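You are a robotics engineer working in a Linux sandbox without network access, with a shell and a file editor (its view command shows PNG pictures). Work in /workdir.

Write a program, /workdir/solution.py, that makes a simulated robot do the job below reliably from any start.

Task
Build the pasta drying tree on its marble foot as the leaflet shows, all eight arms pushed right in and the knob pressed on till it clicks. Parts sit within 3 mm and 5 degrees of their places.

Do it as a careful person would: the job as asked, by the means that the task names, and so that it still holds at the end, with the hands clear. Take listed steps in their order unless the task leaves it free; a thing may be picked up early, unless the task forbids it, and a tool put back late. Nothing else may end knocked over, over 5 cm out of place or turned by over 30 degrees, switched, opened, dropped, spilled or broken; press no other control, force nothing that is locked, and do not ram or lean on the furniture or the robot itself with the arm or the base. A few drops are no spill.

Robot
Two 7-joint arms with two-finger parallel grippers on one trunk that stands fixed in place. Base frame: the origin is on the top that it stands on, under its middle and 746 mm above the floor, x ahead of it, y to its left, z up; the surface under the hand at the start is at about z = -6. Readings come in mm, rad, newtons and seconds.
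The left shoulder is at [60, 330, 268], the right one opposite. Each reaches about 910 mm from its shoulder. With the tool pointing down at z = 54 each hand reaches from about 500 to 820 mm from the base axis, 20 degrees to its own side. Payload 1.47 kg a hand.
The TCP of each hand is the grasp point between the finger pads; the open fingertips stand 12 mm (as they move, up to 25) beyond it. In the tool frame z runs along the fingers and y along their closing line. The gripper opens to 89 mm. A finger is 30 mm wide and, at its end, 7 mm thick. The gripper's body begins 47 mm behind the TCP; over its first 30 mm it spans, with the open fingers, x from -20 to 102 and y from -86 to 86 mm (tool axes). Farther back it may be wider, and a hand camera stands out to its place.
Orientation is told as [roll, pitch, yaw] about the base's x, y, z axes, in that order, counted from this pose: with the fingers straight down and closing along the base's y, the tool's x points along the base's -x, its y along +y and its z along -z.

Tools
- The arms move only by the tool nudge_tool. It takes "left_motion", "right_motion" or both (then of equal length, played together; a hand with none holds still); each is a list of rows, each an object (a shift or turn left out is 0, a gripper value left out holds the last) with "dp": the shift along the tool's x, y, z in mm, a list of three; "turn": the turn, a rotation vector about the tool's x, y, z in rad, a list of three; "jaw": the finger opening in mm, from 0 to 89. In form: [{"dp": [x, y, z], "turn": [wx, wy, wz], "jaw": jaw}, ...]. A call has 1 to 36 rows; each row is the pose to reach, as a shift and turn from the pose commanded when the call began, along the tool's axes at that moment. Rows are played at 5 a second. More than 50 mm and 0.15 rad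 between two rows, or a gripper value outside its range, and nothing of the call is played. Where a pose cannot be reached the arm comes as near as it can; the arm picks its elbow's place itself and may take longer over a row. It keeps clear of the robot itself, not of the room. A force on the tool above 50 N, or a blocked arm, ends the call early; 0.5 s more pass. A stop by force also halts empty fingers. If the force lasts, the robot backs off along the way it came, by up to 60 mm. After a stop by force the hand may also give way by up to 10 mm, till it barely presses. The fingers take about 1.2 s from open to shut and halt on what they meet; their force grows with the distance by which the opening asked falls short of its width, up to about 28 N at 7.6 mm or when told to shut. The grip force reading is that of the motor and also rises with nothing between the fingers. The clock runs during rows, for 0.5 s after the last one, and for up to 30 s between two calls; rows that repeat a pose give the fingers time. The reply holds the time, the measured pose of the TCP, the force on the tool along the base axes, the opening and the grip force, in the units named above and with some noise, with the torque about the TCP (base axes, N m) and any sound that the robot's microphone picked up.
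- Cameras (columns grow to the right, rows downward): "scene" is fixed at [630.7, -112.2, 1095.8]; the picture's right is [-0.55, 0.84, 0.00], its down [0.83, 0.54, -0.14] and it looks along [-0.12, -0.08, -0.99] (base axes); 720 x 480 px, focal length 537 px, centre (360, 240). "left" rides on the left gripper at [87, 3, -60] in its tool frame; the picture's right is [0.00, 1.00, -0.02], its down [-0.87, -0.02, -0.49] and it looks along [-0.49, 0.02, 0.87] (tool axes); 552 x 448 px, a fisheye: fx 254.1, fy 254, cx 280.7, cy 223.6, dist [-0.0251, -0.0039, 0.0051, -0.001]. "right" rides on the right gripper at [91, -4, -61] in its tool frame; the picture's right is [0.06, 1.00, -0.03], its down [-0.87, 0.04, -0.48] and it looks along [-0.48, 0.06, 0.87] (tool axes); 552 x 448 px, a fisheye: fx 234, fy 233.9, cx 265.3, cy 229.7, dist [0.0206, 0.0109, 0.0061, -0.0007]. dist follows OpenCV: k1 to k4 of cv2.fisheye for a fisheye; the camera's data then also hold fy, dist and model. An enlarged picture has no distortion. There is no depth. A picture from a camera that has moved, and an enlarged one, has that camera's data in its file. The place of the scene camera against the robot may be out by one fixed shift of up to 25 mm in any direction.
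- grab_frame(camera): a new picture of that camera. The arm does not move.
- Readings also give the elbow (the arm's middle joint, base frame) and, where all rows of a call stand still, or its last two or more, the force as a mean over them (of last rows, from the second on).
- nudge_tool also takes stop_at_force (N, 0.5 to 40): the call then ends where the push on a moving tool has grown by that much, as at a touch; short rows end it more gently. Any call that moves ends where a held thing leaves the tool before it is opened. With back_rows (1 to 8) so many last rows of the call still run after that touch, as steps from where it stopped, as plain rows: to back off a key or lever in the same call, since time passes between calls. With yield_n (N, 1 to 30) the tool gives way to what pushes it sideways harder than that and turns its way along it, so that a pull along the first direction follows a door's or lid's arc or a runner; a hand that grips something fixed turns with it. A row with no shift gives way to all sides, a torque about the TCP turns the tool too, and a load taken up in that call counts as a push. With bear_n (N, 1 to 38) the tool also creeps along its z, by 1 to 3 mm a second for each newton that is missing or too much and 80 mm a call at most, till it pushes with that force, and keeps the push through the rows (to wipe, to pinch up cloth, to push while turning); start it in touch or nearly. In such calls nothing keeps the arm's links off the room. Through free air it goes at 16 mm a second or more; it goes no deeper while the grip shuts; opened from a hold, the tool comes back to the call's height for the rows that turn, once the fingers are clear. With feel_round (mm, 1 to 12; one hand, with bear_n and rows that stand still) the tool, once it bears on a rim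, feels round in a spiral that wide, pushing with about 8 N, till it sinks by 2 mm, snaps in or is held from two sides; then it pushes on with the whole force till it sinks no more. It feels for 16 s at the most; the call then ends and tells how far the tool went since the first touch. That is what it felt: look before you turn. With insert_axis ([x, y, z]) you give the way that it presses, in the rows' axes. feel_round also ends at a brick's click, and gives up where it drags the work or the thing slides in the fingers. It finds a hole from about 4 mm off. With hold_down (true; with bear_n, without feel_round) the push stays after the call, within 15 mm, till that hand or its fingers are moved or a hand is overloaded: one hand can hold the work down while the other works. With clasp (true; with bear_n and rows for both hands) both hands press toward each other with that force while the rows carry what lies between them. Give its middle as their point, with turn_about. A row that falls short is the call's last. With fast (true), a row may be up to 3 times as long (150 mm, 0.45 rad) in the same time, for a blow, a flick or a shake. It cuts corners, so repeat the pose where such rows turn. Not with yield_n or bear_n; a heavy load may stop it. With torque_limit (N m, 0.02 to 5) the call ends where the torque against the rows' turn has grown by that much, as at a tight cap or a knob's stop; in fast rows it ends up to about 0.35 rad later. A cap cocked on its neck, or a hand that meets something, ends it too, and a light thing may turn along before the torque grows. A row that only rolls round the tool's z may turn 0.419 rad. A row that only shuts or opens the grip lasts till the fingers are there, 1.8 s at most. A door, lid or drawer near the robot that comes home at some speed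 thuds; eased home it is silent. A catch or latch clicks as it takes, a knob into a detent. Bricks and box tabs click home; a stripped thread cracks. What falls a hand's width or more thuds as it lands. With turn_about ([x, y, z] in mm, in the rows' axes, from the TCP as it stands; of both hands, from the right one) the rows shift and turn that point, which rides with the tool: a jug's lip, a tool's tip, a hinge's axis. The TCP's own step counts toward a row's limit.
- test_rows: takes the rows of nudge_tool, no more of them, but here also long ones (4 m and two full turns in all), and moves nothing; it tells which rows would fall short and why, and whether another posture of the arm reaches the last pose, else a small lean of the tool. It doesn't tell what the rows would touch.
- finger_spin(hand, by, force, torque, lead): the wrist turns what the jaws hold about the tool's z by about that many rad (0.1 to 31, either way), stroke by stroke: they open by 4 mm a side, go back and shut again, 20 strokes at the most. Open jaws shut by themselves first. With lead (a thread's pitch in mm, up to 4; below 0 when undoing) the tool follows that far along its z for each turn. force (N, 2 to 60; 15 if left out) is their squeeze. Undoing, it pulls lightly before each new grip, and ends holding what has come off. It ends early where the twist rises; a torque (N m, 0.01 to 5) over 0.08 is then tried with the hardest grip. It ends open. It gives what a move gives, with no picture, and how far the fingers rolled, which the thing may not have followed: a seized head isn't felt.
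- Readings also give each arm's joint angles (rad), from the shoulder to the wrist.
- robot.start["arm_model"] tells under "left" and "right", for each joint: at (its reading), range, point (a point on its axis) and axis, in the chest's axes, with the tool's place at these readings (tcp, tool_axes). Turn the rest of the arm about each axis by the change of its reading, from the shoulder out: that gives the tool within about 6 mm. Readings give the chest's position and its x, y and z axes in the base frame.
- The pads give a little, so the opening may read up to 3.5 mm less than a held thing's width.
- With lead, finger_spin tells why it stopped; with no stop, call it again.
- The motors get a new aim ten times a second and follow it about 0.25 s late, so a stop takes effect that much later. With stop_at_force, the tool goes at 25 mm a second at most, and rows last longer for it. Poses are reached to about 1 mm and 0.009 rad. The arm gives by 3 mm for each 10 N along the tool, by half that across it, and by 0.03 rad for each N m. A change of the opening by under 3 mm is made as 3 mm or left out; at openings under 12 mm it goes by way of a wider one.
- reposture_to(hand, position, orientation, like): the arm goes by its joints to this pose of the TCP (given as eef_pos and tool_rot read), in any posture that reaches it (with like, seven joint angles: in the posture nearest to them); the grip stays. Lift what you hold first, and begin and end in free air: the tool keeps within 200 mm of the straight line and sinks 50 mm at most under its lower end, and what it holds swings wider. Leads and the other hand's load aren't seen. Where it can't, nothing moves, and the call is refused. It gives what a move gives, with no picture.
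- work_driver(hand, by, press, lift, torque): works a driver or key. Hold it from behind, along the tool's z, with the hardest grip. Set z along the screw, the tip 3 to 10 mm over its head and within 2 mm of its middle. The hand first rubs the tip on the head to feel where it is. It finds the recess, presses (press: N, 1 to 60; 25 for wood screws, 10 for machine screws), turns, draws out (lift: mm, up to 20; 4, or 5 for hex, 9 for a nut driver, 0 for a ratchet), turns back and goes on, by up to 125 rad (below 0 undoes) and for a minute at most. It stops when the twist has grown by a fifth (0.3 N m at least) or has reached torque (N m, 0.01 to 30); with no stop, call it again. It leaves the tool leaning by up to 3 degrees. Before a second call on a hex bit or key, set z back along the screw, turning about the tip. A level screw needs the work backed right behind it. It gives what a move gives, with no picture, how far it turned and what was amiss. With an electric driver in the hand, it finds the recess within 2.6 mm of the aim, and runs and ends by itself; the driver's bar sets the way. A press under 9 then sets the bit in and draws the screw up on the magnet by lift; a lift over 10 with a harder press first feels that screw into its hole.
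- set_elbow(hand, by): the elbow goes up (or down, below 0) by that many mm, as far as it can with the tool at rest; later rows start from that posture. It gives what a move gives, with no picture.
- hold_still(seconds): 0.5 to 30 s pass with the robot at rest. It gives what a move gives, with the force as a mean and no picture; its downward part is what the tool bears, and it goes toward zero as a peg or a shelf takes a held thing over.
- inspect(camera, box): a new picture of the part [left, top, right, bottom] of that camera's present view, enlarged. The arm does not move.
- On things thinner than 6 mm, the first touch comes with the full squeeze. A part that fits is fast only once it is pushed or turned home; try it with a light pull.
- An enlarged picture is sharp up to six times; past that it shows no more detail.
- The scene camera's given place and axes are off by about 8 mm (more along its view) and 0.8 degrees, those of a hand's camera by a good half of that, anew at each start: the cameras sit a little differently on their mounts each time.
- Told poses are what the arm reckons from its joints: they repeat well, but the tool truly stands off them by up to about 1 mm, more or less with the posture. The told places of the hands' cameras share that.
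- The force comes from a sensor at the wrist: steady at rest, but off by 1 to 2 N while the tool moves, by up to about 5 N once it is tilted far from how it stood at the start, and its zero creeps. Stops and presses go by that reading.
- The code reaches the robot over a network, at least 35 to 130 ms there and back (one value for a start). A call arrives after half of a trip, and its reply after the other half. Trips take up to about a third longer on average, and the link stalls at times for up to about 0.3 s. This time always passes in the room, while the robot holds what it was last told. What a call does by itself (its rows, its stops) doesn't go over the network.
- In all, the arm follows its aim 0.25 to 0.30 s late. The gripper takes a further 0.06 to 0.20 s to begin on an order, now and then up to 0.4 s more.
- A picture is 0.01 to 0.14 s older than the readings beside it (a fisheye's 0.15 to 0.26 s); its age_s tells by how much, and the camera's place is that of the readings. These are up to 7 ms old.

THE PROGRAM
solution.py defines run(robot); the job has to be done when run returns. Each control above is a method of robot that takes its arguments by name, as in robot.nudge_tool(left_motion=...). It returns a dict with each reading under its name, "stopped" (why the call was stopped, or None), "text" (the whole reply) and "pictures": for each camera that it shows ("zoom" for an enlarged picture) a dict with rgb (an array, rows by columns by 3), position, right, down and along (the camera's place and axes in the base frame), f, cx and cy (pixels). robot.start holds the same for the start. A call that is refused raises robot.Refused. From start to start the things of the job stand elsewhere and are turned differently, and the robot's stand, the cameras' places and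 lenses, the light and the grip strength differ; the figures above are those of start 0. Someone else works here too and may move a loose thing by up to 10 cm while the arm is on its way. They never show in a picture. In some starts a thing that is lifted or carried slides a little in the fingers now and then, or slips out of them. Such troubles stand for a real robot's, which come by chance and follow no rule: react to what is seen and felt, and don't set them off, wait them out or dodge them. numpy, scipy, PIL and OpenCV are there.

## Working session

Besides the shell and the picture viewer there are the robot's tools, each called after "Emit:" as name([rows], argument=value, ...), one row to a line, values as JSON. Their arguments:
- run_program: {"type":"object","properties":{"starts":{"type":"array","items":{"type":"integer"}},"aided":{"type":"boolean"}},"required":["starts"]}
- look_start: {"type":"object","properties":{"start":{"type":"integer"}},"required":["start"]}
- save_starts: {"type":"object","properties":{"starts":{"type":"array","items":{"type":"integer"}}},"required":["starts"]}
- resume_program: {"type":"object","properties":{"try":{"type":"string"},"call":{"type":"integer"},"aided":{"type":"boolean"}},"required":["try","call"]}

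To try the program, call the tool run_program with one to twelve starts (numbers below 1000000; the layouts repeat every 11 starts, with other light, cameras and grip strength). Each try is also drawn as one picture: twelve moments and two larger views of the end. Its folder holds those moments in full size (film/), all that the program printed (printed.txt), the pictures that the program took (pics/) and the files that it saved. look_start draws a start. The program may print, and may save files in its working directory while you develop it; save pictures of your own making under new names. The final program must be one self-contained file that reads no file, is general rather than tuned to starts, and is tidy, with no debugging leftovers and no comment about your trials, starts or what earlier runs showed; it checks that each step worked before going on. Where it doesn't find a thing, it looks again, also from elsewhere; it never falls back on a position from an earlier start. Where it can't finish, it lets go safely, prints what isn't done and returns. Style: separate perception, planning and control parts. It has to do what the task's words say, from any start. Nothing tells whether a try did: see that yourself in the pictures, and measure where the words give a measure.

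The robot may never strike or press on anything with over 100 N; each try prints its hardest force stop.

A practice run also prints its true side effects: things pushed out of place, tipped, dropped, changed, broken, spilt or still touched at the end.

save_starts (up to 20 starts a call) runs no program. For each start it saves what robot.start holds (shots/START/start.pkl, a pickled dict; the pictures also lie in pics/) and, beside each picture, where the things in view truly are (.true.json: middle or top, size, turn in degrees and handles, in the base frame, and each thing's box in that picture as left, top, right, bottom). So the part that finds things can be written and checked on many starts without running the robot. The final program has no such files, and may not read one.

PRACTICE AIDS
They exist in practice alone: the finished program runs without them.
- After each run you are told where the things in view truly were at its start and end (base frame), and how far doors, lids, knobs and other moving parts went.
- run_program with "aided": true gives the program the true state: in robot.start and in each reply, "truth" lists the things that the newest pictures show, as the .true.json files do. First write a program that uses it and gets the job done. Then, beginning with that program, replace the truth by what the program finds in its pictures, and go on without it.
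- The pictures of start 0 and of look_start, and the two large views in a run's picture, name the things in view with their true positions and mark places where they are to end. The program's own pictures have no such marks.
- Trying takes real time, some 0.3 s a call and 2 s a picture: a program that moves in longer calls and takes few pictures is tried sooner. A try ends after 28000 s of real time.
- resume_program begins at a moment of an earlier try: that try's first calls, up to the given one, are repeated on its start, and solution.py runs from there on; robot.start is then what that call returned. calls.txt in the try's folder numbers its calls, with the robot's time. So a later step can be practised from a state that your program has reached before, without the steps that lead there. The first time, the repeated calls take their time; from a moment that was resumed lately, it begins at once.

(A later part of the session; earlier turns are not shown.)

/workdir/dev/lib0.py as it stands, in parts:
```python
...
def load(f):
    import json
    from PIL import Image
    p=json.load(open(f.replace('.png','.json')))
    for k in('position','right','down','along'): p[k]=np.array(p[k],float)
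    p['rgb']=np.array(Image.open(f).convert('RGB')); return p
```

```bash
cd /workdir && cat src/a_geometry.py src/d_control.py; cat build.sh fake.sh rep.sh dev/shim.py dev/spy.py
```

```text
"""Builds the pasta drying tree: post, head, four arms along the post's faces, four between, knob.

Lengths are in mm, angles in rad, forces in N. Poses are 4 x 4 matrices in the base frame.
"""
import itertools
from contextlib import contextmanager, suppress
from dataclasses import dataclass, replace
from functools import cached_property, partial

import cv2
import numpy as np
from scipy.ndimage import map_coordinates
from scipy.optimize import least_squares
from scipy.spatial import ConvexHull, KDTree
from scipy.spatial.transform import Rotation

# ======================================================================================
# The kit, at its nominal size. A part's z runs along its axis.
# ======================================================================================

DEG = np.pi / 180
FOOT_RADIUS, FOOT_HEIGHT, FOOT_HOLE = 84.7, 26.0, 18.4      # origin: middle of the top face
POST_LENGTH, POST_WIDTH = 180.0, 25.8                       # origin: middle
TENON_LENGTH, TENON_WIDTH = 20.0, 17.5
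DISC_RADIUS, DISC_TOP = 40.8, 53.0                          # head; origin: middle of its underside
NECK_RADIUS, NECK_TOP = 15.0, 66.2
PEG_RADIUS, PEG_TOP = 4.9, 77.6
HOLE_HEIGHT, HOLE_DEPTH, HOLE_RADIUS, HOLE_RISE = 39.1, 23.3, 5.7, 6 * DEG
DOWEL_LENGTH, DOWEL_RADIUS = 160.0, 5.4                     # origin: middle; z away from the head
KNOB_RADIUS, KNOB_HEIGHT = 13.9, 28.6                       # origin: middle of its underside
REST_HEIGHT, RAIL_SPAN = 17.0, 110.0                        # of a dowel's axis on a rest; between its rails

FINGERTIP = 24.5                                            # beyond the TCP, with the fingers nearly shut

# ======================================================================================
# Geometry
# ======================================================================================

X, Y, UP = np.eye(3)


def unit(v):
    return v / np.linalg.norm(v, axis=-1, keepdims=True)


def heading(angle):
    return np.array([np.cos(angle), np.sin(angle), 0.0])


def bearing(v):
    return np.arctan2(v[..., 1], v[..., 0])


def wrap(angle, period=2 * np.pi):
    return (angle + period / 2) % period - period / 2


def pose(place=(0, 0, 0), turn=(0, 0, 0)):
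    """The pose with this origin, turned by this rotation vector."""
    out = np.eye(4)
    out[:3, :3] = cv2.Rodrigues(np.array(turn, float))[0]
    out[:3, 3] = place
    return out


def pose_along(place, axis):
    """The pose with this origin and z axis, and its y level."""
    return pose(place, UP * bearing(axis)) @ pose(turn=Y * np.arccos(unit(axis)[2]))


def inverse(T):
    return np.linalg.inv(T)


def origin(T):
    return T[..., :3, 3]


def axis(T, k=2):
    return T[..., :3, k]


def turn_of(T):
    return Rotation.from_matrix(T[:3, :3]).as_rotvec()


def apply(T, points):
    return np.asarray(points, float) @ T[:3, :3].T + T[:3, 3]


def shifted(T, by):
    return pose(by) @ T


def turned(T, about, angle):
    """T, turned round the upright line through a point."""
    return pose(about, UP * angle) @ pose(-about) @ T


def tool_pose(place, azimuth, lean=0.0, roll=0.0):
    """Fingers down, the camera toward azimuth; lean tips the wrist to the camera's side."""
    return (pose(place, UP * azimuth) @ pose(turn=X * (np.pi + roll))
            @ pose(turn=-Y * lean))


def backed(T, distance):
    """A tool pose drawn back along its fingers."""
    return T @ pose([0, 0, -distance])


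def same_place(part, other):
    """Whether two sightings of long parts are of one."""
    ends = apply(inverse(other) @ part, [-50 * UP, 50 * UP])
    return np.abs(ends[:, 1]).max() < 10 and np.linalg.norm(ends.mean(0)) < 100


class World:
    """What is known of the table and the parts."""

    def __init__(self):
        self.table = -6.0
        self.scale = 1.0
        self.foot = None
        self.loose = {"post": [], "head": [], "dowel": [], "knob": []}
        self.outline = []           # points of the table on which things have been seen to lie
        self.missed = []            # places where parts have gone missing
        self.seen_dowels = []       # where dowels have lain, and so the rests stand
        self.stuck = []             # dowels that have lifted their rest
        self.futile = []            # tool poses that have been tried in vain
        self.stand = None           # the pose in which the foot is to carry the tree
        self.post_stands = False
        self.head = None            # once it is on the post; its x lies along a face of the post
        self.filled = set()

    @contextmanager
    def supposing(self, **changes):
        kept = {name: getattr(self, name) for name in changes}
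        vars(self).update(changes)
        try:
            yield
        finally:
            vars(self).update(kept)

    def seat(self, hole, head=None):
        """The pose of a dowel that is home in this hole of the head."""
        head = self.head if head is None else head
        mouth = pose(np.array([DISC_RADIUS, 0, HOLE_HEIGHT]) * self.scale, Y * (np.pi / 2 - HOLE_RISE))
        out = (DOWEL_LENGTH / 2 - HOLE_DEPTH) * self.scale
        return head @ pose(turn=UP * hole * np.pi / 4) @ mouth @ pose(UP * out)

    def on_axis(self, part, height):
        """The point on a part's axis at this nominal height."""
        return apply(part, UP * height * self.scale)


class Setback(Exception):
    """A step did not work; it may be tried again."""


# ======================================================================================
# Control
# ======================================================================================

FINGERS_DOWN = np.diag([-1.0, 1.0, -1.0])
HOP = np.array([0.8, 0.8, 0.8, 0.8, 1.2, 1.2, 2.2])     # most that each joint moves in one call


class Rig:
    """The robot's controls. Keeps the last readings and the pose that each hand was last told."""

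    def __init__(self, robot):
        self.robot, self.reading = robot, robot.start
        self.offset = {hand: np.zeros(3) for hand in OTHER}     # from where a hand reads to where it is
        self.aim = {hand: self.pose(hand) for hand in OTHER}

    def call(self, control, **arguments):
        try:
            reply = getattr(self.robot, control)(**arguments)
        except self.robot.Refused as refusal:
            raise Setback(f"{control} was refused: {refusal}") from refusal
        if "left_eef_pos" in reply:
            self.reading = reply
        return reply

    def pose(self, hand):
        out = pose(self.reading[f"{hand}_eef_pos"] + self.offset[hand])
        out[:3, :3] = Rotation.from_euler("xyz", self.reading[f"{hand}_tool_rot"]).as_matrix() @ FINGERS_DOWN
        return out

    def posture(self, hand):
        return np.array(self.reading[f"{hand}_joint angles"], float)

    def postures(self):
        return {hand: self.posture(hand) for hand in OTHER}

    def opening(self, hand):
        return self.reading[f"{hand}_opening"]

    def force(self, hand):
        return np.array(self.reading.get(f"{hand}_mean force", self.reading[f"{hand}_wrist_force"]), float)

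    def moment(self, hand):
        return np.array(self.reading[f"{hand}_moment"], float)

    def heard(self, *sounds):
        return any(sound in self.reading["text"].partition("heard")[2] for sound in sounds)

    def row(self, hand, goal):
        change = inverse(self.aim[hand]) @ goal
        return {"dp": origin(change).tolist(), "turn": turn_of(change).tolist()}

    def move(self, hand, *goals, step=25.0, jaw=None, guard=None, free=True):
        """Takes a hand through the goals in straight lines, by step mm a row, and lets it settle.
        With guard it stops at that force. Tells whether it got there."""
        rows, last = [], self.aim[hand]
        for goal in goals:
            change = inverse(last) @ goal
            shift, turn = origin(change), turn_of(change)
            count = int(max(np.linalg.norm(shift) / step, np.linalg.norm(turn) / min(0.13, step / 60))) + 1
            count = min(count, 34 // len(goals))
            rows += [self.row(hand, last @ pose(shift * k / count, turn * k / count)) for k in range(1, count + 1)]
            last = goal
        rows += [rows[-1]] * 2
        if jaw is not None:
            rows = [dict(row, jaw=float(jaw)) for row in rows]
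        guarded = {"stop_at_force": guard} if guard else {}
        stopped = self.call("nudge_tool", **{f"{hand}_motion": rows}, **guarded)["stopped"]
        self.aim[hand] = last
        short = np.linalg.norm(origin(self.pose(hand)) - origin(last))
        if stopped or (free and short > 1.2):
            self.aim[hand] = self.pose(hand)
        return not stopped and not (free and short > 4)

    def reach(self, hand, *goals, **manner):
        """A move that has to get there."""
        if not self.move(hand, *goals, **manner):
            raise Setback(f"the {hand} hand was held up ({self.reading['stopped']})")

    def move_both(self, shifts, count=3):
        rows = {f"{hand}_motion": [self.row(hand, shifted(self.aim[hand], shift * min(1, k / count)))
                                   for k in range(1, count + 3)] for hand, shift in shifts.items()}
        stopped = self.call("nudge_tool", **rows)["stopped"]
        for hand, shift in shifts.items():
            self.aim[hand] = self.pose(hand) if stopped else shifted(self.aim[hand], shift)
        return not stopped

    def twist(self, hand, angle, torque):
        """Turns a hand slowly round its fingers' axis till it meets this torque."""
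        rows = [{"turn": [0, 0, angle * k / 30]} for k in range(1, 31)]
        self.call("nudge_tool", **{f"{hand}_motion": rows}, torque_limit=torque)
        self.aim[hand] = self.pose(hand)

    def grip(self, hand, jaw):
        self.call("nudge_tool", **{f"{hand}_motion": [{"jaw": float(jaw)}] * 3})
        return self.opening(hand)

    def travel(self, hand, arm, postures, share=1.0):
        """Takes an arm through the postures along straight lines in joint space. Where the robot won't
        go by its joints, the hops get shorter and are at last made by the tool."""
        for goal in postures:
            start = self.posture(hand)
            hops = int(np.abs((goal - start) / (share * HOP)).max()) + 1
            for posture in np.linspace(start, goal, hops + 1)[1:]:
                tool = arm.tool(posture[None])[0]
                angles = Rotation.from_matrix(tool[:3, :3] @ FINGERS_DOWN).as_euler("xyz")
                try:
                    stopped = self.call("reposture_to", hand=hand, position=origin(tool).tolist(),
                                        orientation=angles.tolist(), like=posture.tolist())["stopped"]
                except Setback:
                    if share == 1:
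                        self.travel(hand, arm, [posture], 0.25)
                    else:
                        self.reach(hand, shifted(tool, self.offset[hand]))
                    continue
                self.aim[hand] = self.pose(hand) if stopped else shifted(tool, self.offset[hand])
                if stopped:
                    raise Setback(f"the {hand} arm was stopped ({stopped})")

    def picture(self, hand, box=None):
        if box is None:
            return self.call("grab_frame", camera=hand)["pictures"][hand]
        return self.call("inspect", camera=hand, box=box)["pictures"]["zoom"]

#!/bin/bash
# build.sh final | dev [STEPS] | stub [STEPS]
cd /workdir
cat src/a_geometry.py src/b_perception.py src/c_planning.py src/d_control.py src/e_job.py > solution.py
if [ "$1" != final ]; then echo "VERBOSE=True; STEPS=${2:-99}; TRIES=${3:-5}" >> solution.py; cat dev/shim.py >> solution.py; fi
if [ "$1" = stub ]; then cat dev/stub.py >> solution.py; fi
if [ "$1" = dev ]; then cat dev/spy.py >> solution.py; fi
python3 -m py_compile solution.py && wc -l solution.py
#!/bin/bash
export OMP_NUM_THREADS=1 OPENBLAS_NUM_THREADS=1; cd /workdir
(timeout 560 python3 dev/fake.py "$1" 0 1 2 3 4 > /tmp/f1.txt 2>&1 & timeout 560 python3 dev/fake.py "$1" 5 6 7 8 9 10 > /tmp/f2.txt 2>&1; wait)
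cat /tmp/f1.txt /tmp/f2.txt | wc -l; cat /tmp/f1.txt /tmp/f2.txt | grep -v "worst ([0-9][0-9],.*\[\]$" | cut -c1-330
#!/bin/bash
for r in "$@"; do echo -n "=== ${r:5}"; grep -a "^## \|^Setback\|^lift\|^  rest False\|GAVE\|Error\|REFUSED" $r/printed.txt | sed 's/^   . REFUSED.*/REFUSED/' | cut -c1-150 | uniq -c | awk '$2=="##"{step=$3"("$5")"; next}{n=$1; $1=""; if(step){printf "\n %s",step; step=""}; printf " |%s%s",$0,(n>1?" x"n:"")}END{print ""}' | sed 's/Setback: //g; s/\.0\b//g'; done

# ---------------- dev shim
import pickle as _pk, time as _tm, traceback as _tb, sys as _sys
np.set_printoptions(precision=1,suppress=True,linewidth=220)
D=type('D',(),dict(n=0,truth=[],log=[],t0=_tm.time(),job=None))
_call=Rig.call
def call(self,control,**a):
    try: r=_call(self,control,**a)
    except Setback:
        print('   . REFUSED',control,{k:np.round(v,2).tolist() for k,v in a.items() if k in('position','orientation','like')},self.posture(a['hand']).tolist() if 'hand' in a else ''); raise
    D.n+=1
    if r.get('pictures'):
        for k,p in r['pictures'].items(): p['n']=D.n; p['name']=k; p['truth']=r.get('truth')
        if r.get('truth'): D.truth=r['truth']
    elif VERBOSE:
        f=_sys._getframe(1)
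        while f.f_code.co_name in('move','reach','travel','go','grip','move_both','begin'): f=f.f_back
        for h in [h for h in OTHER if h+'_motion' in a or a.get('hand')==h]:
            ex=[x[:150] for x in r['text'].split('\n') if not x.startswith(('left_','right_','chest','time','head pan')) and 'joints allow' not in x]
            print('   .',D.n,f.f_code.co_name,control[:3],h[0],r['time'],np.array(r[h+'_eef_pos']),'F',self.force(h),'M',r[h+'_moment'],'o',r[h+'_opening'],('dq %.2f'%np.abs(self.posture(h)-a['like']).max()) if 'like' in a else '',ex or '')
    return r
Rig.call=call
NAMES={'foot':'marble foot','socket':'marble foot','post':'square post','head':'round head','dowel':'dowel arm','knob':'green knob'}
def true_pose(kind,t,w,guess=None):
    c=np.array(t['centre'],float); y=t['yaw']*DEG; s=w.scale
    def near(y,per): return y if guess is None else bearing(axis(guess,0))+wrap(y-bearing(axis(guess,0)),per)
    if kind in('foot','socket'): return pose([c[0],c[1],(c[2]+13*s+t['foot_top_z'][1])/2],UP*near(y,np.pi/2))
    if kind=='head': return pose(c-UP*38.5*s,UP*near(y,np.pi/4))
    if kind=='knob': return pose(c-UP*14.5*s,UP*near(0,1e-6))
    if kind=='post' and (t['tilt']<30 or t['tilt']>150): return pose(c,UP*near(y,np.pi/2))
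    d=heading(y+(np.pi/2 if kind=='post' else 0))
    if guess is not None and d@axis(guess)<0: d=-d
    return pose_along(c,d)
def vmeta(v): return dict(n=v.picture['n'],name=v.picture['name'],camera=v.camera,hands=list(v.hands),truth=v.picture['truth'])
def wmeta(w): return _pk.loads(_pk.dumps(vars(w)))
def state(job): return _pk.loads(_pk.dumps(dict(world=vars(job.world),mounts=job.sight.mounts,offset=job.rig.offset,aim=job.rig.aim,call=D.n)))
def run(robot):
    job=D.job=Job(robot)
    try:
        for k,(name,step) in enumerate(job.steps()[:STEPS]):
            print('##',name.replace(' ','_'),'call',D.n,'t',job.rig.reading['time'],'real',int(_tm.time()-D.t0))
            D.log.append(dict(f='state',step=k,views=[],**state(job)))
            if not job.attempt(step,TRIES): print('GAVE UP'); break
        else:
            if STEPS>20: job.attempt(job.leave)
    except Exception: print(_tb.format_exc()[-1500:])
    try: D.log.append(dict(f='end',views=[],truth=sum([robot.grab_frame(camera=c).get('truth') or [] for c in('scene','left','right')],[]),world=wmeta(job.world)))
    except Exception: pass
    _pk.dump(D.log,open('log.pkl','wb'))
    print(' '*2000+'\n'+'## end call',D.n,'t',job.rig.reading['time'],'real',int(_tm.time()-D.t0),'cpu',int(_tm.process_time()),'filled',len(job.world.filled))

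# ---------------- spy
_Fit=Fit.__init__
def _fit(self,shape,guess,views,spread):
    _Fit(self,shape,guess,views,spread)
    f=_sys._getframe(1)
    while f.f_code.co_name in('fit','fit_loose','see','<listcomp>','fit_load'): f=f.f_back
    who=f.f_code.co_name; w=D.job.world; k=shape.kind; err=''
    held=who in('check_hold','sight_dowel'); tool=D.job.rig.pose(D.job.load.hand) if held else np.eye(4)
    P=tool@self.part
    ts=[t for t in views[-1].picture.get('truth') or [] if t['name']==NAMES[k]]
    if ts:
        mid=w.on_axis(P,{'foot':-13,'head':38.5,'knob':14.5}.get(k,0))
        t=min(ts,key=lambda t:np.linalg.norm(mid-t['centre'])); T=true_pose(k,t,w,P)
        up=k in('foot','head') or k=='post' and abs(P[2,2])>.8
        err='err %s yaw %.1f tilt %.1f/%s'%(mid-t['centre'],wrap(bearing(axis(P,0 if up else 2))-bearing(axis(T,0 if up else 2)))/DEG,np.degrees(np.arccos(np.clip(P[2,2],-1,1))),t['tilt'])
    c=inverse(guess)@self.part
    print('  fit',who,k,'n',[v.picture['n'] for v in views],'mark %.2f'%self.mark,'at',origin(P),'moved',origin(self.part)-origin(guess),turn_of(c)/DEG,err)
    D.log.append(dict(f='fit',who=who,kind=k,guess=guess.copy(),part=self.part.copy(),mark=self.mark,spread=spread,views=[vmeta(v) for v in views],world=wmeta(w),tool=tool))
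Fit.__init__=_fit
def _wrap(name,show):
    fn=getattr(Sight,name)
    def g(self,*a):
        self.debug=None; w=wmeta(self.world); m=dict(self.mounts); r=fn(self,*a); show(self,r,w,m,*a); return r
    g.__code__=g.__code__.replace(co_name=name); setattr(Sight,name,g)
_wrap('fit_loose',lambda S,r,w,m,*a: S.debug is not None and print('  fit   colour %.2f'%S.debug,r is not None))
def _rs(S,r,w,m,d,a,b):
    f=lambda v:[(t['centre'],t['yaw'],t['tilt']) for t in v.picture['truth'] or [] if 'rest' in t['name'] and np.linalg.norm(t['centre']-origin(d))<120]
    if not r or D.job.tactics.is_jammed(d): print('lift',origin(d),f(a),f(b))
    print('  rest',r,'%.2f %.2f'%S.debug); D.log.append(dict(f='rest',part=d.copy(),views=[vmeta(a),vmeta(b)],world=w))
_wrap('rest_stayed',_rs)
_wrap('spot',lambda S,r,w,m,k,v,n: D.log.append(dict(f='spot',kind=k,views=[vmeta(v)],world=w,found=r)))
def _cal(S,r,w0,m,looks):
    D.log.append(dict(f='calibrate',views=[vmeta(v) for h,v in looks],who=[h for h,v in looks],world=w0,mounts=m))
    w=S.world; sol,fits=S.debug
    ts=[t for h,v in looks for t in v.picture['truth'] or [] if t['name']=='marble foot']
    print('calib',len(fits),'of',len(looks),'foot',origin(w.foot),'table %.1f D %.1f'%(w.table,170*w.scale),[(t['centre'],t['foot_top_z'],t['size'][0]) for t in ts[:1]],'rms',np.sqrt((sol.fun[18:].reshape(-1,6)**2).mean(0)))
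    print('  fit  mounts',(sol.x[5:].reshape(2,3,3)*[[4],[.4],[.6]]).ravel().round(1))
_wrap('calibrate',_cal)
```

```bash
cd /workdir && cat dev/end.py; python3 dev/end.py runs/030_start4 runs/030_start6 runs/030_start7 runs/030_start9; ls runs/030_start6 runs/030_start6/film
```

```text
import pickle,sys,numpy as np
np.set_printoptions(precision=1,suppress=True,linewidth=200)
def wrap(a,p): return (a+p/2)%p-p/2
for run in sys.argv[1:]:
    e=pickle.load(open(run+'/log.pkl','rb'))[-1]
    if e['f']!='end': continue
    T=list({(t['name'],tuple(np.round(np.array(t['centre'])/6))):t for t in e['truth']}.values()); s=e['world']['scale']
    g=lambda n:[t for t in T if t['name']==n]
    if not g('round head') or not g('marble foot'): print(run,'?'); continue
    h=g('round head')[0]; f=g('marble foot')[0]; c=np.array(h['centre'])
    print(run[-11:],'s %.3f'%s,'head',c-f['centre'],h['foot_top_z'],'tilt',h['tilt'],'yaw',wrap(h['yaw']-f['yaw'],45),'post',[(wrap(p['yaw']-f['yaw'],90),p['tilt']) for p in g('square post')],'knob',[(np.array(k['centre'])-c-[0,0,42.1*s],k['foot_top_z'],k['tilt']) for k in g('green knob') if k['centre'][2]>100])
    o=[]
    for d in g('dowel arm'):
        v=np.array(d['centre'])-c
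        if v[2]<-50: continue
        a=np.degrees(np.arctan2(v[1],v[0])); r=np.hypot(*v[:2])
        o.append('(r%+.1f t%+.1f z%+.0f a%+.0f e%.0f)'%(r-97.2*s,np.radians(wrap(a-f['yaw'],45))*r,v[2]-6.4*s,wrap(d['yaw']-f['yaw'],45),np.degrees((np.diff(d['foot_top_z'])[0]-11*s)/160/s)))
    print('    ',*o)
/030_start4 s 1.057 head [  0.   0. 203.] [171.0, 253.0] tilt 0 yaw 0.0 post [(2.0, 0)] knob [(array([ 0. ,  0. , -0.5]), [241.0, 271.0], 0)]
     (r-0.1 t+4.1 z-4 a+2 e3) (r-0.2 t-2.0 z-1 a-2 e6) (r+0.0 t+3.1 z-3 a+2 e4) (r+0.0 t+3.1 z-3 a+2 e4) (r+0.0 t+2.0 z-1 a+2 e5) (r-0.8 t+2.5 z-1 a+2 e6) (r+0.4 t-0.8 z-4 a-1 e3) (r-0.2 t+3.4 z+0 a+2 e6)
/030_start6 s 1.012 head [  0.   0. 194.] [160.0, 238.0] tilt 0 yaw 0.0 post [(2.0, 0)] knob [(array([ 0. ,  0. , -0.6]), [226.0, 256.0], 0)]
     (r-0.6 t-0.1 z-1 a+0 e6) (r-0.3 t-2.1 z-0 a-2 e6) (r+0.3 t-2.1 z-1 a-2 e5) (r+0.3 t-2.1 z-2 a-2 e5) (r-0.1 t+0.7 z-1 a+1 e5) (r-0.5 t-1.5 z-1 a-1 e5) (r-0.3 t-2.1 z-1 a-2 e5) (r+0.2 t+2.0 z-0 a+2 e6)
/030_start7 s 0.946 head [  0.   0. 182.] [154.0, 228.0] tilt 0 yaw -1.0 post [(0.0, 0)] knob [(array([0. , 0. , 0.2]), [217.0, 244.0], 0)]
     (r+0.2 t-3.6 z-1 a-2 e6) (r+0.2 t-1.4 z-0 a-1 e6) (r+0.1 t-3.3 z-1 a-2 e5) (r+0.7 t-2.0 z-0 a-2 e6) (r+0.1 t-3.3 z-1 a-3 e5) (r+0.1 t-3.3 z-2 a-3 e4) (r+0.2 t-1.4 z-1 a-1 e6) (r+0.7 t-2.8 z-3 a-2 e4)
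/030_start9 s 1.046 head [  0.   0. 201.] [166.0, 247.0] tilt 0 yaw 0.0 post [(1.0, 180)] knob [(array([ 0.,  0., -0.]), [235.0, 266.0], 0)]
     (r+0.8 t+1.1 z+0 a+1 e6) (r+0.9 t+2.1 z-2 a+2 e4) (r-0.4 t-1.8 z-1 a-1 e5) (r+0.4 t-1.8 z-1 a-2 e5) (r-0.3 t-2.5 z-2 a-2 e4) (r+0.0 t+1.8 z-3 a+2 e3) (r+0.8 t+2.4 z-2 a+2 e4) (r+0.1 t+3.2 z-2 a+2 e4)
runs/030_start6:
calls.txt
film
film.png
log.pkl
pics
printed.txt
solution.py

runs/030_start6/film:
00_0s.png
01_35s.png
02_84s.png
03_120s.png
04_168s.png
05_234s.png
06_359s.png
07_499s.png
08_616s.png
09_724s.png
10_895s.png
11_988s.png
```

```bash
cd /workdir && cat dev/fake.py; cat /tmp/d2.py
```

```text
"""kinematic dry run: python3 dev/fake.py SEED LAYOUTS..."""
import pickle,time,sys,glob; sys.path.insert(0,"/workdir")
for f in sorted(glob.glob('/workdir/src/*.py')): exec(compile(open(f).read(),f,'exec'))
src=open('/workdir/dev/study.py').read().split("if __name__")[0].split('\n',2)[2]; exec(src)
LOGGED={0:'028_start0',1:'028_start1',2:'028_start2',3:'028_start3',4:'028_start4',6:'027_start6',7:'028_start7',8:'028_start8',10:'028_start10'}
class FRig(Rig):
    def __init__(self,robot):
        self.reading=dict(robot.start,stopped=None,text='heard: snap'); self.offset={h:np.zeros(3) for h in OTHER}
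        self.P={h:Rig.pose(self,h) for h in OTHER}; self.aim=dict(self.P); self.hops=0; self.worst=(99,''); self.legs=[]
    def pose(self,h): return self.P[h].copy()
    def put(self,h,Q):
        J=self.job; pl=J.planner; o=OTHER[h]
        self.reading[h+'_joint angles']=Q[-1]; self.P[h]=self.aim[h]=J.arms[h].tool(Q[-1:])[0]
        g=pl.gaps(h,Q,np.vstack([MAST,pl.arm_rods(o,self.posture(o),self.opening(o))]),self.opening(h),fingers=False)[:,:2].min()
        f=sys._getframe(1)
        while f.f_code.co_name in('move','reach','travel','go','grip','move_both'): f=f.f_back
        self.worst=min(self.worst,(int(g),f.f_code.co_name))
    def move(self,h,*goals,step=25.,jaw=None,guard=None,free=True):
        arm=self.job.arms[h]; Q=[self.posture(h)]; last=self.aim[h]
        if jaw is not None: self.reading[h+'_opening']=jaw
        for g in goals:
            c=inverse(last)@g; n=int(np.linalg.norm(origin(c))/25+np.linalg.norm(turn_of(c))/.13)+1
            for k in range(1,n+1):
                q,ok=arm.follow((last@pose(origin(c)*k/n,turn_of(c)*k/n))[None],Q[-1][None])
                if not ok[0] or np.minimum(q-arm.low,arm.high-q).min()<0: self.put(h,np.array(Q)); self.reading['stopped']='ik'; return False
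                Q.append(q[0])
            last=g
        self.put(h,np.array(Q)); return True
    def twist(self,*a): pass
    def move_both(self,sh,count=3): return all([self.move(h,shifted(self.aim[h],s)) for h,s in sh.items()])
    def grip(self,h,jaw):
        f=sys._getframe(1); k=f.f_locals.get('kind') if f.f_code.co_name=='grasp' else 'dowel' if f.f_code.co_name=='turn_tree' else None
        self.reading[h+'_opening']=WIDTH[k]*self.job.world.scale if k else jaw; return self.opening(h)
    def travel(self,h,arm,postures,share=1):
        self.legs.append(len(postures))
        for g in postures:
            self.hops+=int(np.abs((g-self.posture(h))/HOP).max())+1; self.put(h,np.linspace(self.posture(h),g,30))
class FJob(Job):
    def look(self,*a): return None
    def see(self,h,k,guess,*a): return guess
    def check_hold(self): pass
    def fit_load(self,*v): return True
    def sight_dowel(self,hand,holder,hole):
        for gap in(45,14): self.rig.reach(hand,self.world.seat(hole)@pose(UP*(HOLE_DEPTH+gap))@inverse(self.load.held))
    def feed(self,h,o,out): self.rig.reach(h,shifted(self.rig.aim[h],-18*out)); return 18
    def push_end(self,h,o,seat): self.rig.reach(h,self.tactics.push_pose(seat)); return -2
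    def shift_foot(self,hand,post): Job.shift_foot(self,hand,post)
    def unhook(self,t,d):
        c=self.tactics.pinning(t,d); T=c.poses[2] if c.mark>0 else np.eye(4); print('Setback: pin %s %.0f/%.0f d%.0f %d %d'%(t.hand[0],t.mark,c.mark,np.linalg.norm((apply(T,UP*24)-origin(d))[:2]),np.degrees(np.arcsin(-T[2,0])),np.degrees(np.arcsin(T[2,1])))); Job.unhook(self,t,d)
    def survey(self,w): raise Setback('survey')
def make(L,seed):
    global Rig
    st,w,_=setup(L); R=np.random.default_rng([L,seed])
    if L in LOGGED:
        lw=[e for e in pickle.load(open(f'/workdir/runs/{LOGGED[L]}/log.pkl','rb')) if e['f']=='state' and e['step']==3][0]['world']
        w.loose['dowel']=[pose_along([*origin(d)[:2],w.table+w.scale*(11.5 if abs(d[2,2])>.056 else 17)],unit(axis(d)*[1,1,0])+UP*(abs(d[2,2])>.056)*.11*np.sign(d[2,2])) for d in lw['loose']['dowel']]
    if seed:
        k=R.uniform(.93,1.06)/w.scale; w.scale*=k; t=R.uniform(-12,0); J=0 if seed<100 else 1
        G=pose([300,0,0]+J*R.normal(0,20,3)*[1,1,0],UP*J*R.normal(0,.08))@pose([-300,0,0])
        for p in [w.foot]+sum(w.loose.values(),[]): p[2,3]=t+(p[2,3]-w.table)*k; p[:2,3]+=R.normal(0,1,2); p[:]=G@p
        if J:
            for p in [w.foot]+w.loose['post']: p[:]=turned(p,origin(p),R.uniform(0,6.3))
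        w.table=t
    S=Sight.__new__(Sight); S.world=w
    w.outline=[c[:2] for k,ps in [('foot',[w.foot]),*w.loose.items()] for p in ps for c in S.bounds(k,p,-5)]; w.seen_dowels=[d.copy() for d in w.loose['dowel']]
    keep=Rig; Rig=type('X',(),dict(__new__=lambda c,r:FRig(r),pose=keep.pose)); job=FJob(type('R',(),dict(start=st))); Rig=keep
    vars(job.world).update(vars(w)); job.rig.job=job; job.sight.fit_loose=lambda k,g,v:g.copy()
    return job
if __name__=='__main__':
  for seed in eval(sys.argv[1]):
    for L in map(int,sys.argv[2:]):
        job=make(L,seed); t0=time.time(); out=[]; _p=print
        print=lambda *a: out.append(name+':'+str(a[0])[9:50]) if 'Setback' in str(a[0]) else None
        pd=job.put_down; job.put_down=lambda:(pd(),out.append("put %s"%origin(job.world.loose["knob"][0])[:2].round()))
        turns=[]; tt=job.turn_tree; job.turn_tree=lambda a:(a and turns.append(round(a/DEG)+(.5 if job.load else 0)),tt(a))
        for name,step in job.steps()+[('leave',job.leave)]:
            if name.startswith('finding'): continue
            if not job.attempt(step): out.append('GAVE UP'); pickle.dump((vars(job.world),job.rig.reading,job.load and vars(job.load)),open(f'/tmp/fail_{L}_{seed}.pkl','wb')); break
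        print=_p
        print('L',L,'seed',seed,'s%.2f'%job.world.scale,'hops',job.rig.hops,'legs',max(job.rig.legs),'worst',job.rig.worst,'turns',turns,'t',int(time.time()-t0),[f'{k}x{len(list(g))}' for k,g in itertools.groupby(out)],flush=True)
import sys; A=sys.argv[1:]; exec(open('dev/fake.py').read().split("if __name__=='__main__'")[0])
job=make(int(A[0]),int(A[1])); pl=job.planner; w=job.world
P=pl.path
def path(h,a,b,rods,jaw,load=()):
    try: return P(h,a,b,rods,jaw,load)
    except Setback:
        R=np.vstack([pl.obstacles(),rods]); arm=pl.arms[h]; no=len(pl.obstacles())
        Q=np.array([a,b]); T=arm.tool(Q); print(h,'jaw',jaw,len(load),Q,origin(T).ravel(),origin(w.foot))
        for e in (1,):
          for d in (UP,-axis(T[e]),unit(origin(T[1-e])-origin(T[e]))):
            q=Q[e][None]; o=[]
            for k in range(0,260,35):
                q,ok=arm.follow(shifted(T[e],d*k)[None],q); g=pl.gaps(h,q,R,jaw,load)[0]; c,r=arm.balls(q,jaw,load)
                b_=min(range(5,len(r)),key=lambda i:rod_gaps(c[:,i:i+1],r[i:i+1],R)[0]); j=min(range(len(R)),key=lambda i:rod_gaps(c[:,5:],r[5:],R[i:i+1])[0])
                o.append('%d:c%d b%d r%d'%(g.min(),g.argmin(),b_,j-no))
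            print('  ',o)
        sys.exit()
pl.path=path
for name,step in job.steps():
    if not name.startswith('finding') and not job.attempt(step): break
```

View /workdir/runs/030_start4/film.png

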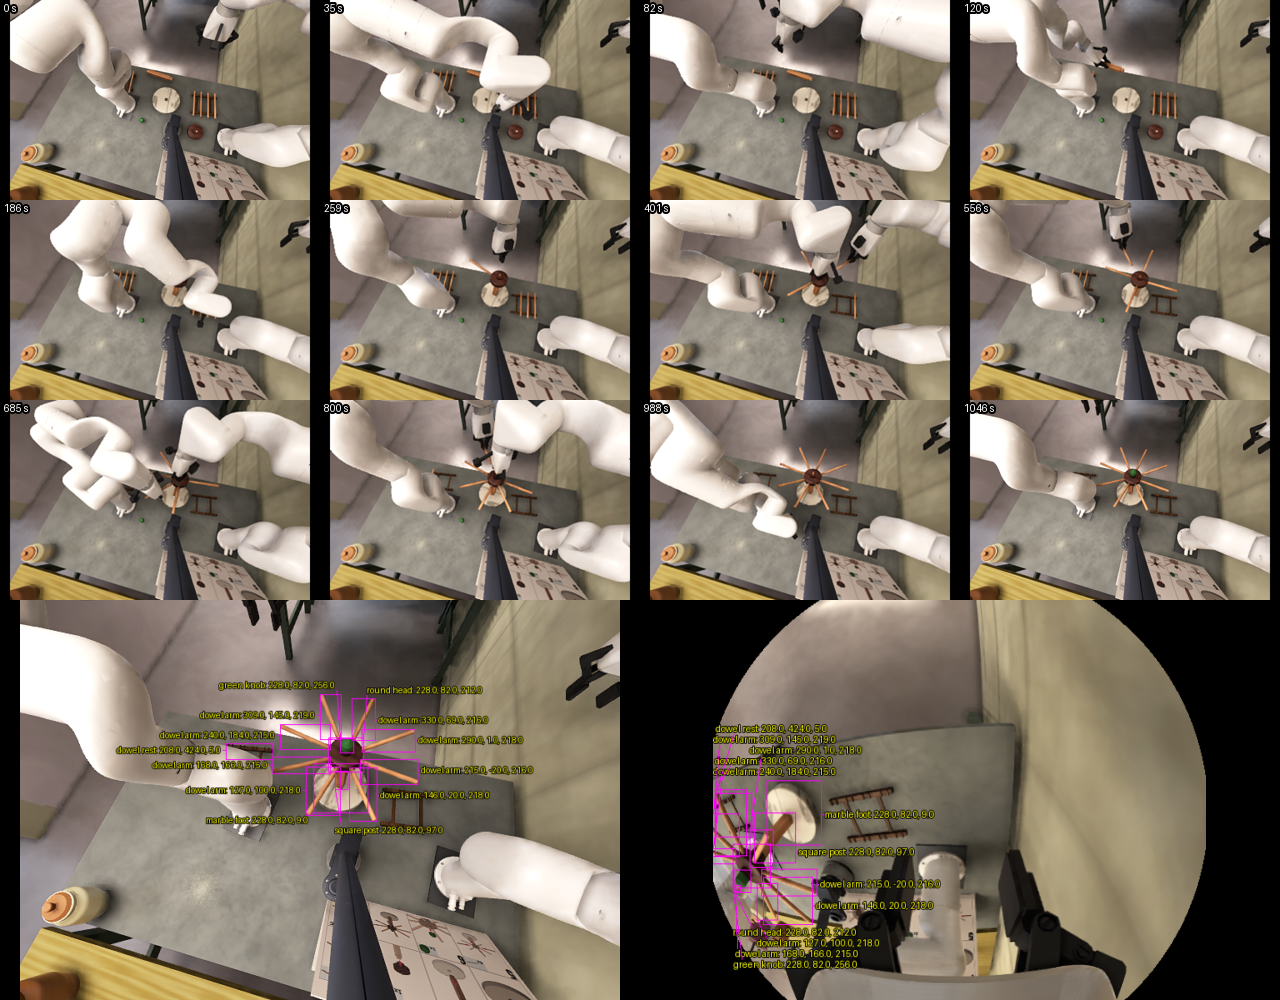

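```bash
cd /workdir && ls start0/pics; python3 -c "
import json
t=json.load(open('shots/4/pics/'+[f for f in __import__('os').listdir('shots/4/pics') if 'scene' in f and 'true' in f][0]))
for x in (t if isinstance(t,list) else t.get('things',t)): print(x)
" | cut -c1-400; grep -a -A14 "feed" runs/030_start4/printed.txt | grep -a "feed\|press \[" | head -70
```

```text
000_left.json
000_left.png
000_right.json
000_right.png
000_scene.json
000_scene.png
{'name': 'marble foot', 'centre': [171.0, 89.0, 9.0], 'size': [180.0, 180.0, 27.0], 'yaw': -89.0, 'tilt': 0, 'foot_top_z': [-5.0, 23.0], 'box': [342, 209, 408, 274]}
{'name': 'square post', 'centre': [335.0, 194.0, 9.0], 'size': [27.0, 27.0, 190.0], 'yaw': 178.0, 'tilt': 90, 'foot_top_z': [-5.0, 23.0], 'box': [328, 167, 390, 195]}
{'name': 'round head', 'centre': [32.0, -130.0, 36.0], 'size': [85.0, 85.0, 82.0], 'yaw': 96.0, 'tilt': 0, 'foot_top_z': [-5.0, 77.0], 'box': [425, 298, 464, 336]}
{'name': 'dowel arm', 'centre': [236.0, -218.0, 14.0], 'size': [169.0, 12.0, 12.0], 'yaw': -169.0, 'tilt': 0, 'foot_top_z': [8.0, 20.0], 'box': [489, 224, 495, 285]}
{'name': 'dowel arm', 'centre': [228.0, -174.0, 14.0], 'size': [169.0, 12.0, 12.0], 'yaw': -169.0, 'tilt': 0, 'foot_top_z': [8.0, 20.0], 'box': [473, 222, 478, 283]}
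{'name': 'dowel arm', 'centre': [219.0, -130.0, 14.0], 'size': [169.0, 12.0, 12.0], 'yaw': -169.0, 'tilt': 0, 'foot_top_z': [8.0, 20.0], 'box': [455, 220, 461, 280]}
{'name': 'dowel arm', 'centre': [211.0, -87.0, 14.0], 'size': [169.0, 12.0, 12.0], 'yaw': -169.0, 'tilt': 0, 'foot_top_z': [8.0, 20.0], 'box': [438, 218, 445, 278]}
{'name': 'dowel arm', 'centre': [223.0, 359.0, 14.0], 'size': [169.0, 12.0, 12.0], 'yaw': -167.0, 'tilt': 0, 'foot_top_z': [8.0, 20.0], 'box': [284, 170, 299, 223]}
{'name': 'dowel arm', 'centre': [213.0, 403.0, 14.0], 'size': [169.0, 12.0, 12.0], 'yaw': -167.0, 'tilt': 0, 'foot_top_z': [8.0, 20.0], 'box': [271, 200, 278, 213]}
{'name': 'dowel arm', 'centre': [203.0, 446.0, 14.0], 'size': [169.0, 12.0, 12.0], 'yaw': -167.0, 'tilt': 0, 'foot_top_z': [8.0, 20.0]}
{'name': 'dowel arm', 'centre': [188.0, 511.0, 9.0], 'size': [169.0, 12.0, 12.0], 'yaw': -173.0, 'tilt': 5, 'foot_top_z': [-5.0, 23.0]}
{'name': 'green knob', 'centre': [-4.0, 190.0, 11.0], 'size': [30.0, 30.0, 31.0], 'yaw': 62.0, 'tilt': 0, 'foot_top_z': [-5.0, 26.0], 'box': [310, 283, 323, 295]}
{'name': 'dowel rest', 'centre': [224.0, -152.0, 5.0], 'size': [169.0, 129.0, 19.0], 'yaw': 101.0, 'tilt': 0, 'foot_top_z': [-5.0, 14.0], 'box': [432, 225, 498, 280]}
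{'name': 'dowel rest', 'centre': [208.0, 424.0, 5.0], 'size': [169.0, 129.0, 19.0], 'yaw': 103.0, 'tilt': 0, 'foot_top_z': [-5.0, 14.0], 'box': [275, 176, 303, 219]}
   . 163 feed nud l 226.3 [268.3 189.1 241.3] F [1.  2.5 1.3] M [-0.04, 0.09, -0.05] o 11.5  
    feed [2.7 5.6] [-0.1 -0.1  0.9]
   . 164 feed nud l 227.8 [267.  185.3 240.6] F [1.5 4.1 2.2] M [-0.03, 0.07, -0.02] o 11.5  
    feed [4.5 8.9] [-0.  -0.2  1.6]
   . 165 feed nud l 229.4 [266.4 182.4 240.5] F [ 3.5 12.7  3.2] M [0.09, 0.06, -0.07] o 11.5  
    feed [13.4  9.6] [-0.4 -0.1  1.7]
   . 166 feed nud l 231.0 [267.6 185.9 240.3] F [0.5 1.6 0.4] M [0.12, 0.02, -0.02] o 11.5  
    press [23.3 16. ] [ 0.3 -0.  -0.2] 6.3
    press [26.3  9.4] [ 0.3 -0.  -0.3] 6.3
    press [26.5  1.5] [ 0.   0.  -0.2] 4.8
   . 217 feed nud l 303.8 [ 89.8  87.6 241. ] F [-0.   0.1 -0.6] M [-0.07, 0.07, -0.07] o 11.5  
    feed [0.3 6.5] [-0.1 -0.2 -0.7]
   . 218 feed nud l 305.4 [ 92.9  86.5 241.3] F [-4.1  2.1  0.9] M [-0.01, 0.06, 0.02] o 11.5  
    feed [4.9 7.6] [0.2 0.5 0.2]
   . 219 feed nud l 306.9 [ 96.4  85.9 241.4] F [-9.   2.5  1.8] M [-0.03, 0.08, -0.03] o 11.5  
    feed [9.8 9.2] [-0.  -0.3  0.7]
   . 220 feed nud l 308.3 [ 98.9  85.1 241.3] F [-9.7  2.9  1.4] M [0.0, 0.14, -0.02] o 11.5  
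    feed [10.6 11.5] [-0.  -0.2  0.2]
   . 221 feed nud l 309.7 [100.7  84.5 240.7] F [-9.4  3.2  1.6] M [-0.04, 0.17, -0.03] o 11.5  
    feed [10.4 13.4] [0.1 0.2 0.4]
   . 222 feed nud l 311.1 [102.9  83.3 240.6] F [-9.4  3.4  1.6] M [-0.01, 0.17, 0.01] o 11.5  
    feed [10.4 15.8] [0.1 0.3 0.3]
   . 223 feed nud l 312.4 [100.1  84.9 240.1] F [-2.8  0.3 -0.6] M [-0.02, 0.21, -0.08] o 11.5  
    press [8.1 8.7] [-0.1 -0.3 -0.3] -0.0
    press [10.3  2.1] [-0. -0. -0.] -0.1
    press [19.  -1.2] [ 0.   0.2 -0.2] 0.0
   . 284 feed nud r 407.1 [345.  -47.4 240.6] F [-0.   0.4 -1. ] M [-0.05, 0.03, 0.02] o 11.5  
    feed [0. 6.] [-0.1 -0.1  0.1]
   . 285 feed nud r 408.7 [343.  -45.7 240.9] F [ 2.7 -2.9  0.4] M [-0.06, 0.05, 0.11] o 11.5  
    feed [4.4 7.9] [-0.7 -0.6  1. ]
   . 286 feed nud r 410.3 [341.8 -45.  241.4] F [ 7.5 -6.9  1.1] M [-0.12, 0.01, 0.15] o 11.5  
    feed [10.7  7.8] [-0.6 -0.6  1.1]
   . 287 feed nud r 411.6 [341.3 -44.4 241.8] F [ 9.4 -8.4  1. ] M [-0.15, -0.08, 0.13] o 11.5  
    feed [13.1  8. ] [-0.5 -0.5  0.7]
   . 288 feed nud r 413.2 [342.2 -45.6 241.3] F [ 3.8 -2.5 -0.6] M [-0.11, -0.09, -0.01] o 11.5  
    press [17.8 16.4] [ 0.1  0.1 -0.1] 3.3
    press [26.6 15. ] [-0.  -0.   0.1] 5.7
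    press [27.4  7.3] [-0.1 -0.1 -0.1] 4.6
   . 345 feed nud r 501.0 [ 221.9 -101.2  242. ] F [-0.4  0.8 -1.1] M [-0.09, -0.05, 0.0] o 11.5  
    feed [0.1 5.7] [-0.1 -0.  -0.2]
   . 346 feed nud r 502.6 [222.5 -97.5 241.3] F [-1.3 -4.5  0.8] M [-0.05, -0.03, 0.05] o 11.5  
    feed [5.6 8.4] [-0.8  0.1  1.2]
   . 347 feed nud r 504.1 [222.1 -95.6 241.2] F [ -1.3 -12.1   2.4] M [-0.11, -0.04, 0.02] o 11.5  
    feed [13.3  8.6] [-0.6  0.2  2. ]
   . 348 feed nud r 505.7 [221.6 -98.1 240.8] F [ 0.3 -0.1 -1.4] M [-0.18, -0.07, -0.08] o 11.5  
    press [16.6 12.3] [ 0.1 -0.  -0.3] 3.7
    press [16.6  3.8] [ 0.  -0.  -0.2] 2.4
    press [20.9 -1.9] [-0.2  0.   0.2] 3.2
   . 398 feed nud l 576.7 [344.  149.9 243.8] F [ 0.3 -0.3  0.1] M [0.01, -0.02, 0.05] o 11.5  
    feed [-0.2  6. ] [ 0.1 -0.1 -0.1]
   . 399 feed nud l 578.3 [341.6 147.3 244.4] F [3.6 3.1 0.3] M [0.1, -0.06, -0.02] o 11.5  
    feed [4.6 8.1] [-0.1  0.2 -0.4]
   . 400 feed nud l 579.8 [340.6 145.6 244.8] F [7.1 8.  2.2] M [0.08, -0.04, -0.14] o 11.5  
    feed [10.5  8.7] [-1.1  1.1  0.8]
   . 401 feed nud l 581.2 [339.7 145.5 245.1] F [9.3 9.6 2.3] M [0.17, -0.07, -0.15] o 11.5  
    feed [13.3  8.6] [-0.9  0.9  0.6]
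   . 402 feed nud l 582.8 [341.3 147.1 244.4] F [3.8 3.1 0.5] M [0.07, -0.06, 0.0] o 11.5  
    press [15.7 14.3] [ 0. -0. -0.] 4.4
    press [15.8  5.9] [-0.   0.1 -0.4] 3.9
    press [18.6 -0.9] [-0.1  0.1 -0.4] 3.8
   . 468 feed nud l 680.1 [117.2 129.8 241.4] F [ 0.1  0.3 -0.5] M [-0.07, -0.01, -0.03] o 11.5  
    feed [0.2 5.9] [ 0.2  0.3 -0.2]
   . 469 feed nud l 681.7 [120.  128.  241.4] F [-2.6  2.9  0.2] M [-0.01, 0.03, -0.01] o 11.5  
    feed [4.  8.2] [0.4 0.5 0.1]
   . 470 feed nud l 683.3 [122.9 125.4 241.7] F [-9.1  8.5  2.8] M [0.08, 0.03, 0.1] o 11.5  
    feed [12.7  9. ] [0.7 0.6 1.8]
   . 471 feed nud l 684.6 [124.8 124.1 241.3] F [-9.6  8.8  2.5] M [0.09, 0.08, 0.07] o 11.5  
    feed [13.2 10.8] [0.6 0.6 1.5]
   . 472 feed nud l 686.2 [121.4 126.7 240.6] F [-0.1 -0.3 -2.9] M [0.1, 0.14, -0.02] o 11.5  
    press [13.1 10.9] [-0.   0.  -0.2] 1.1
```

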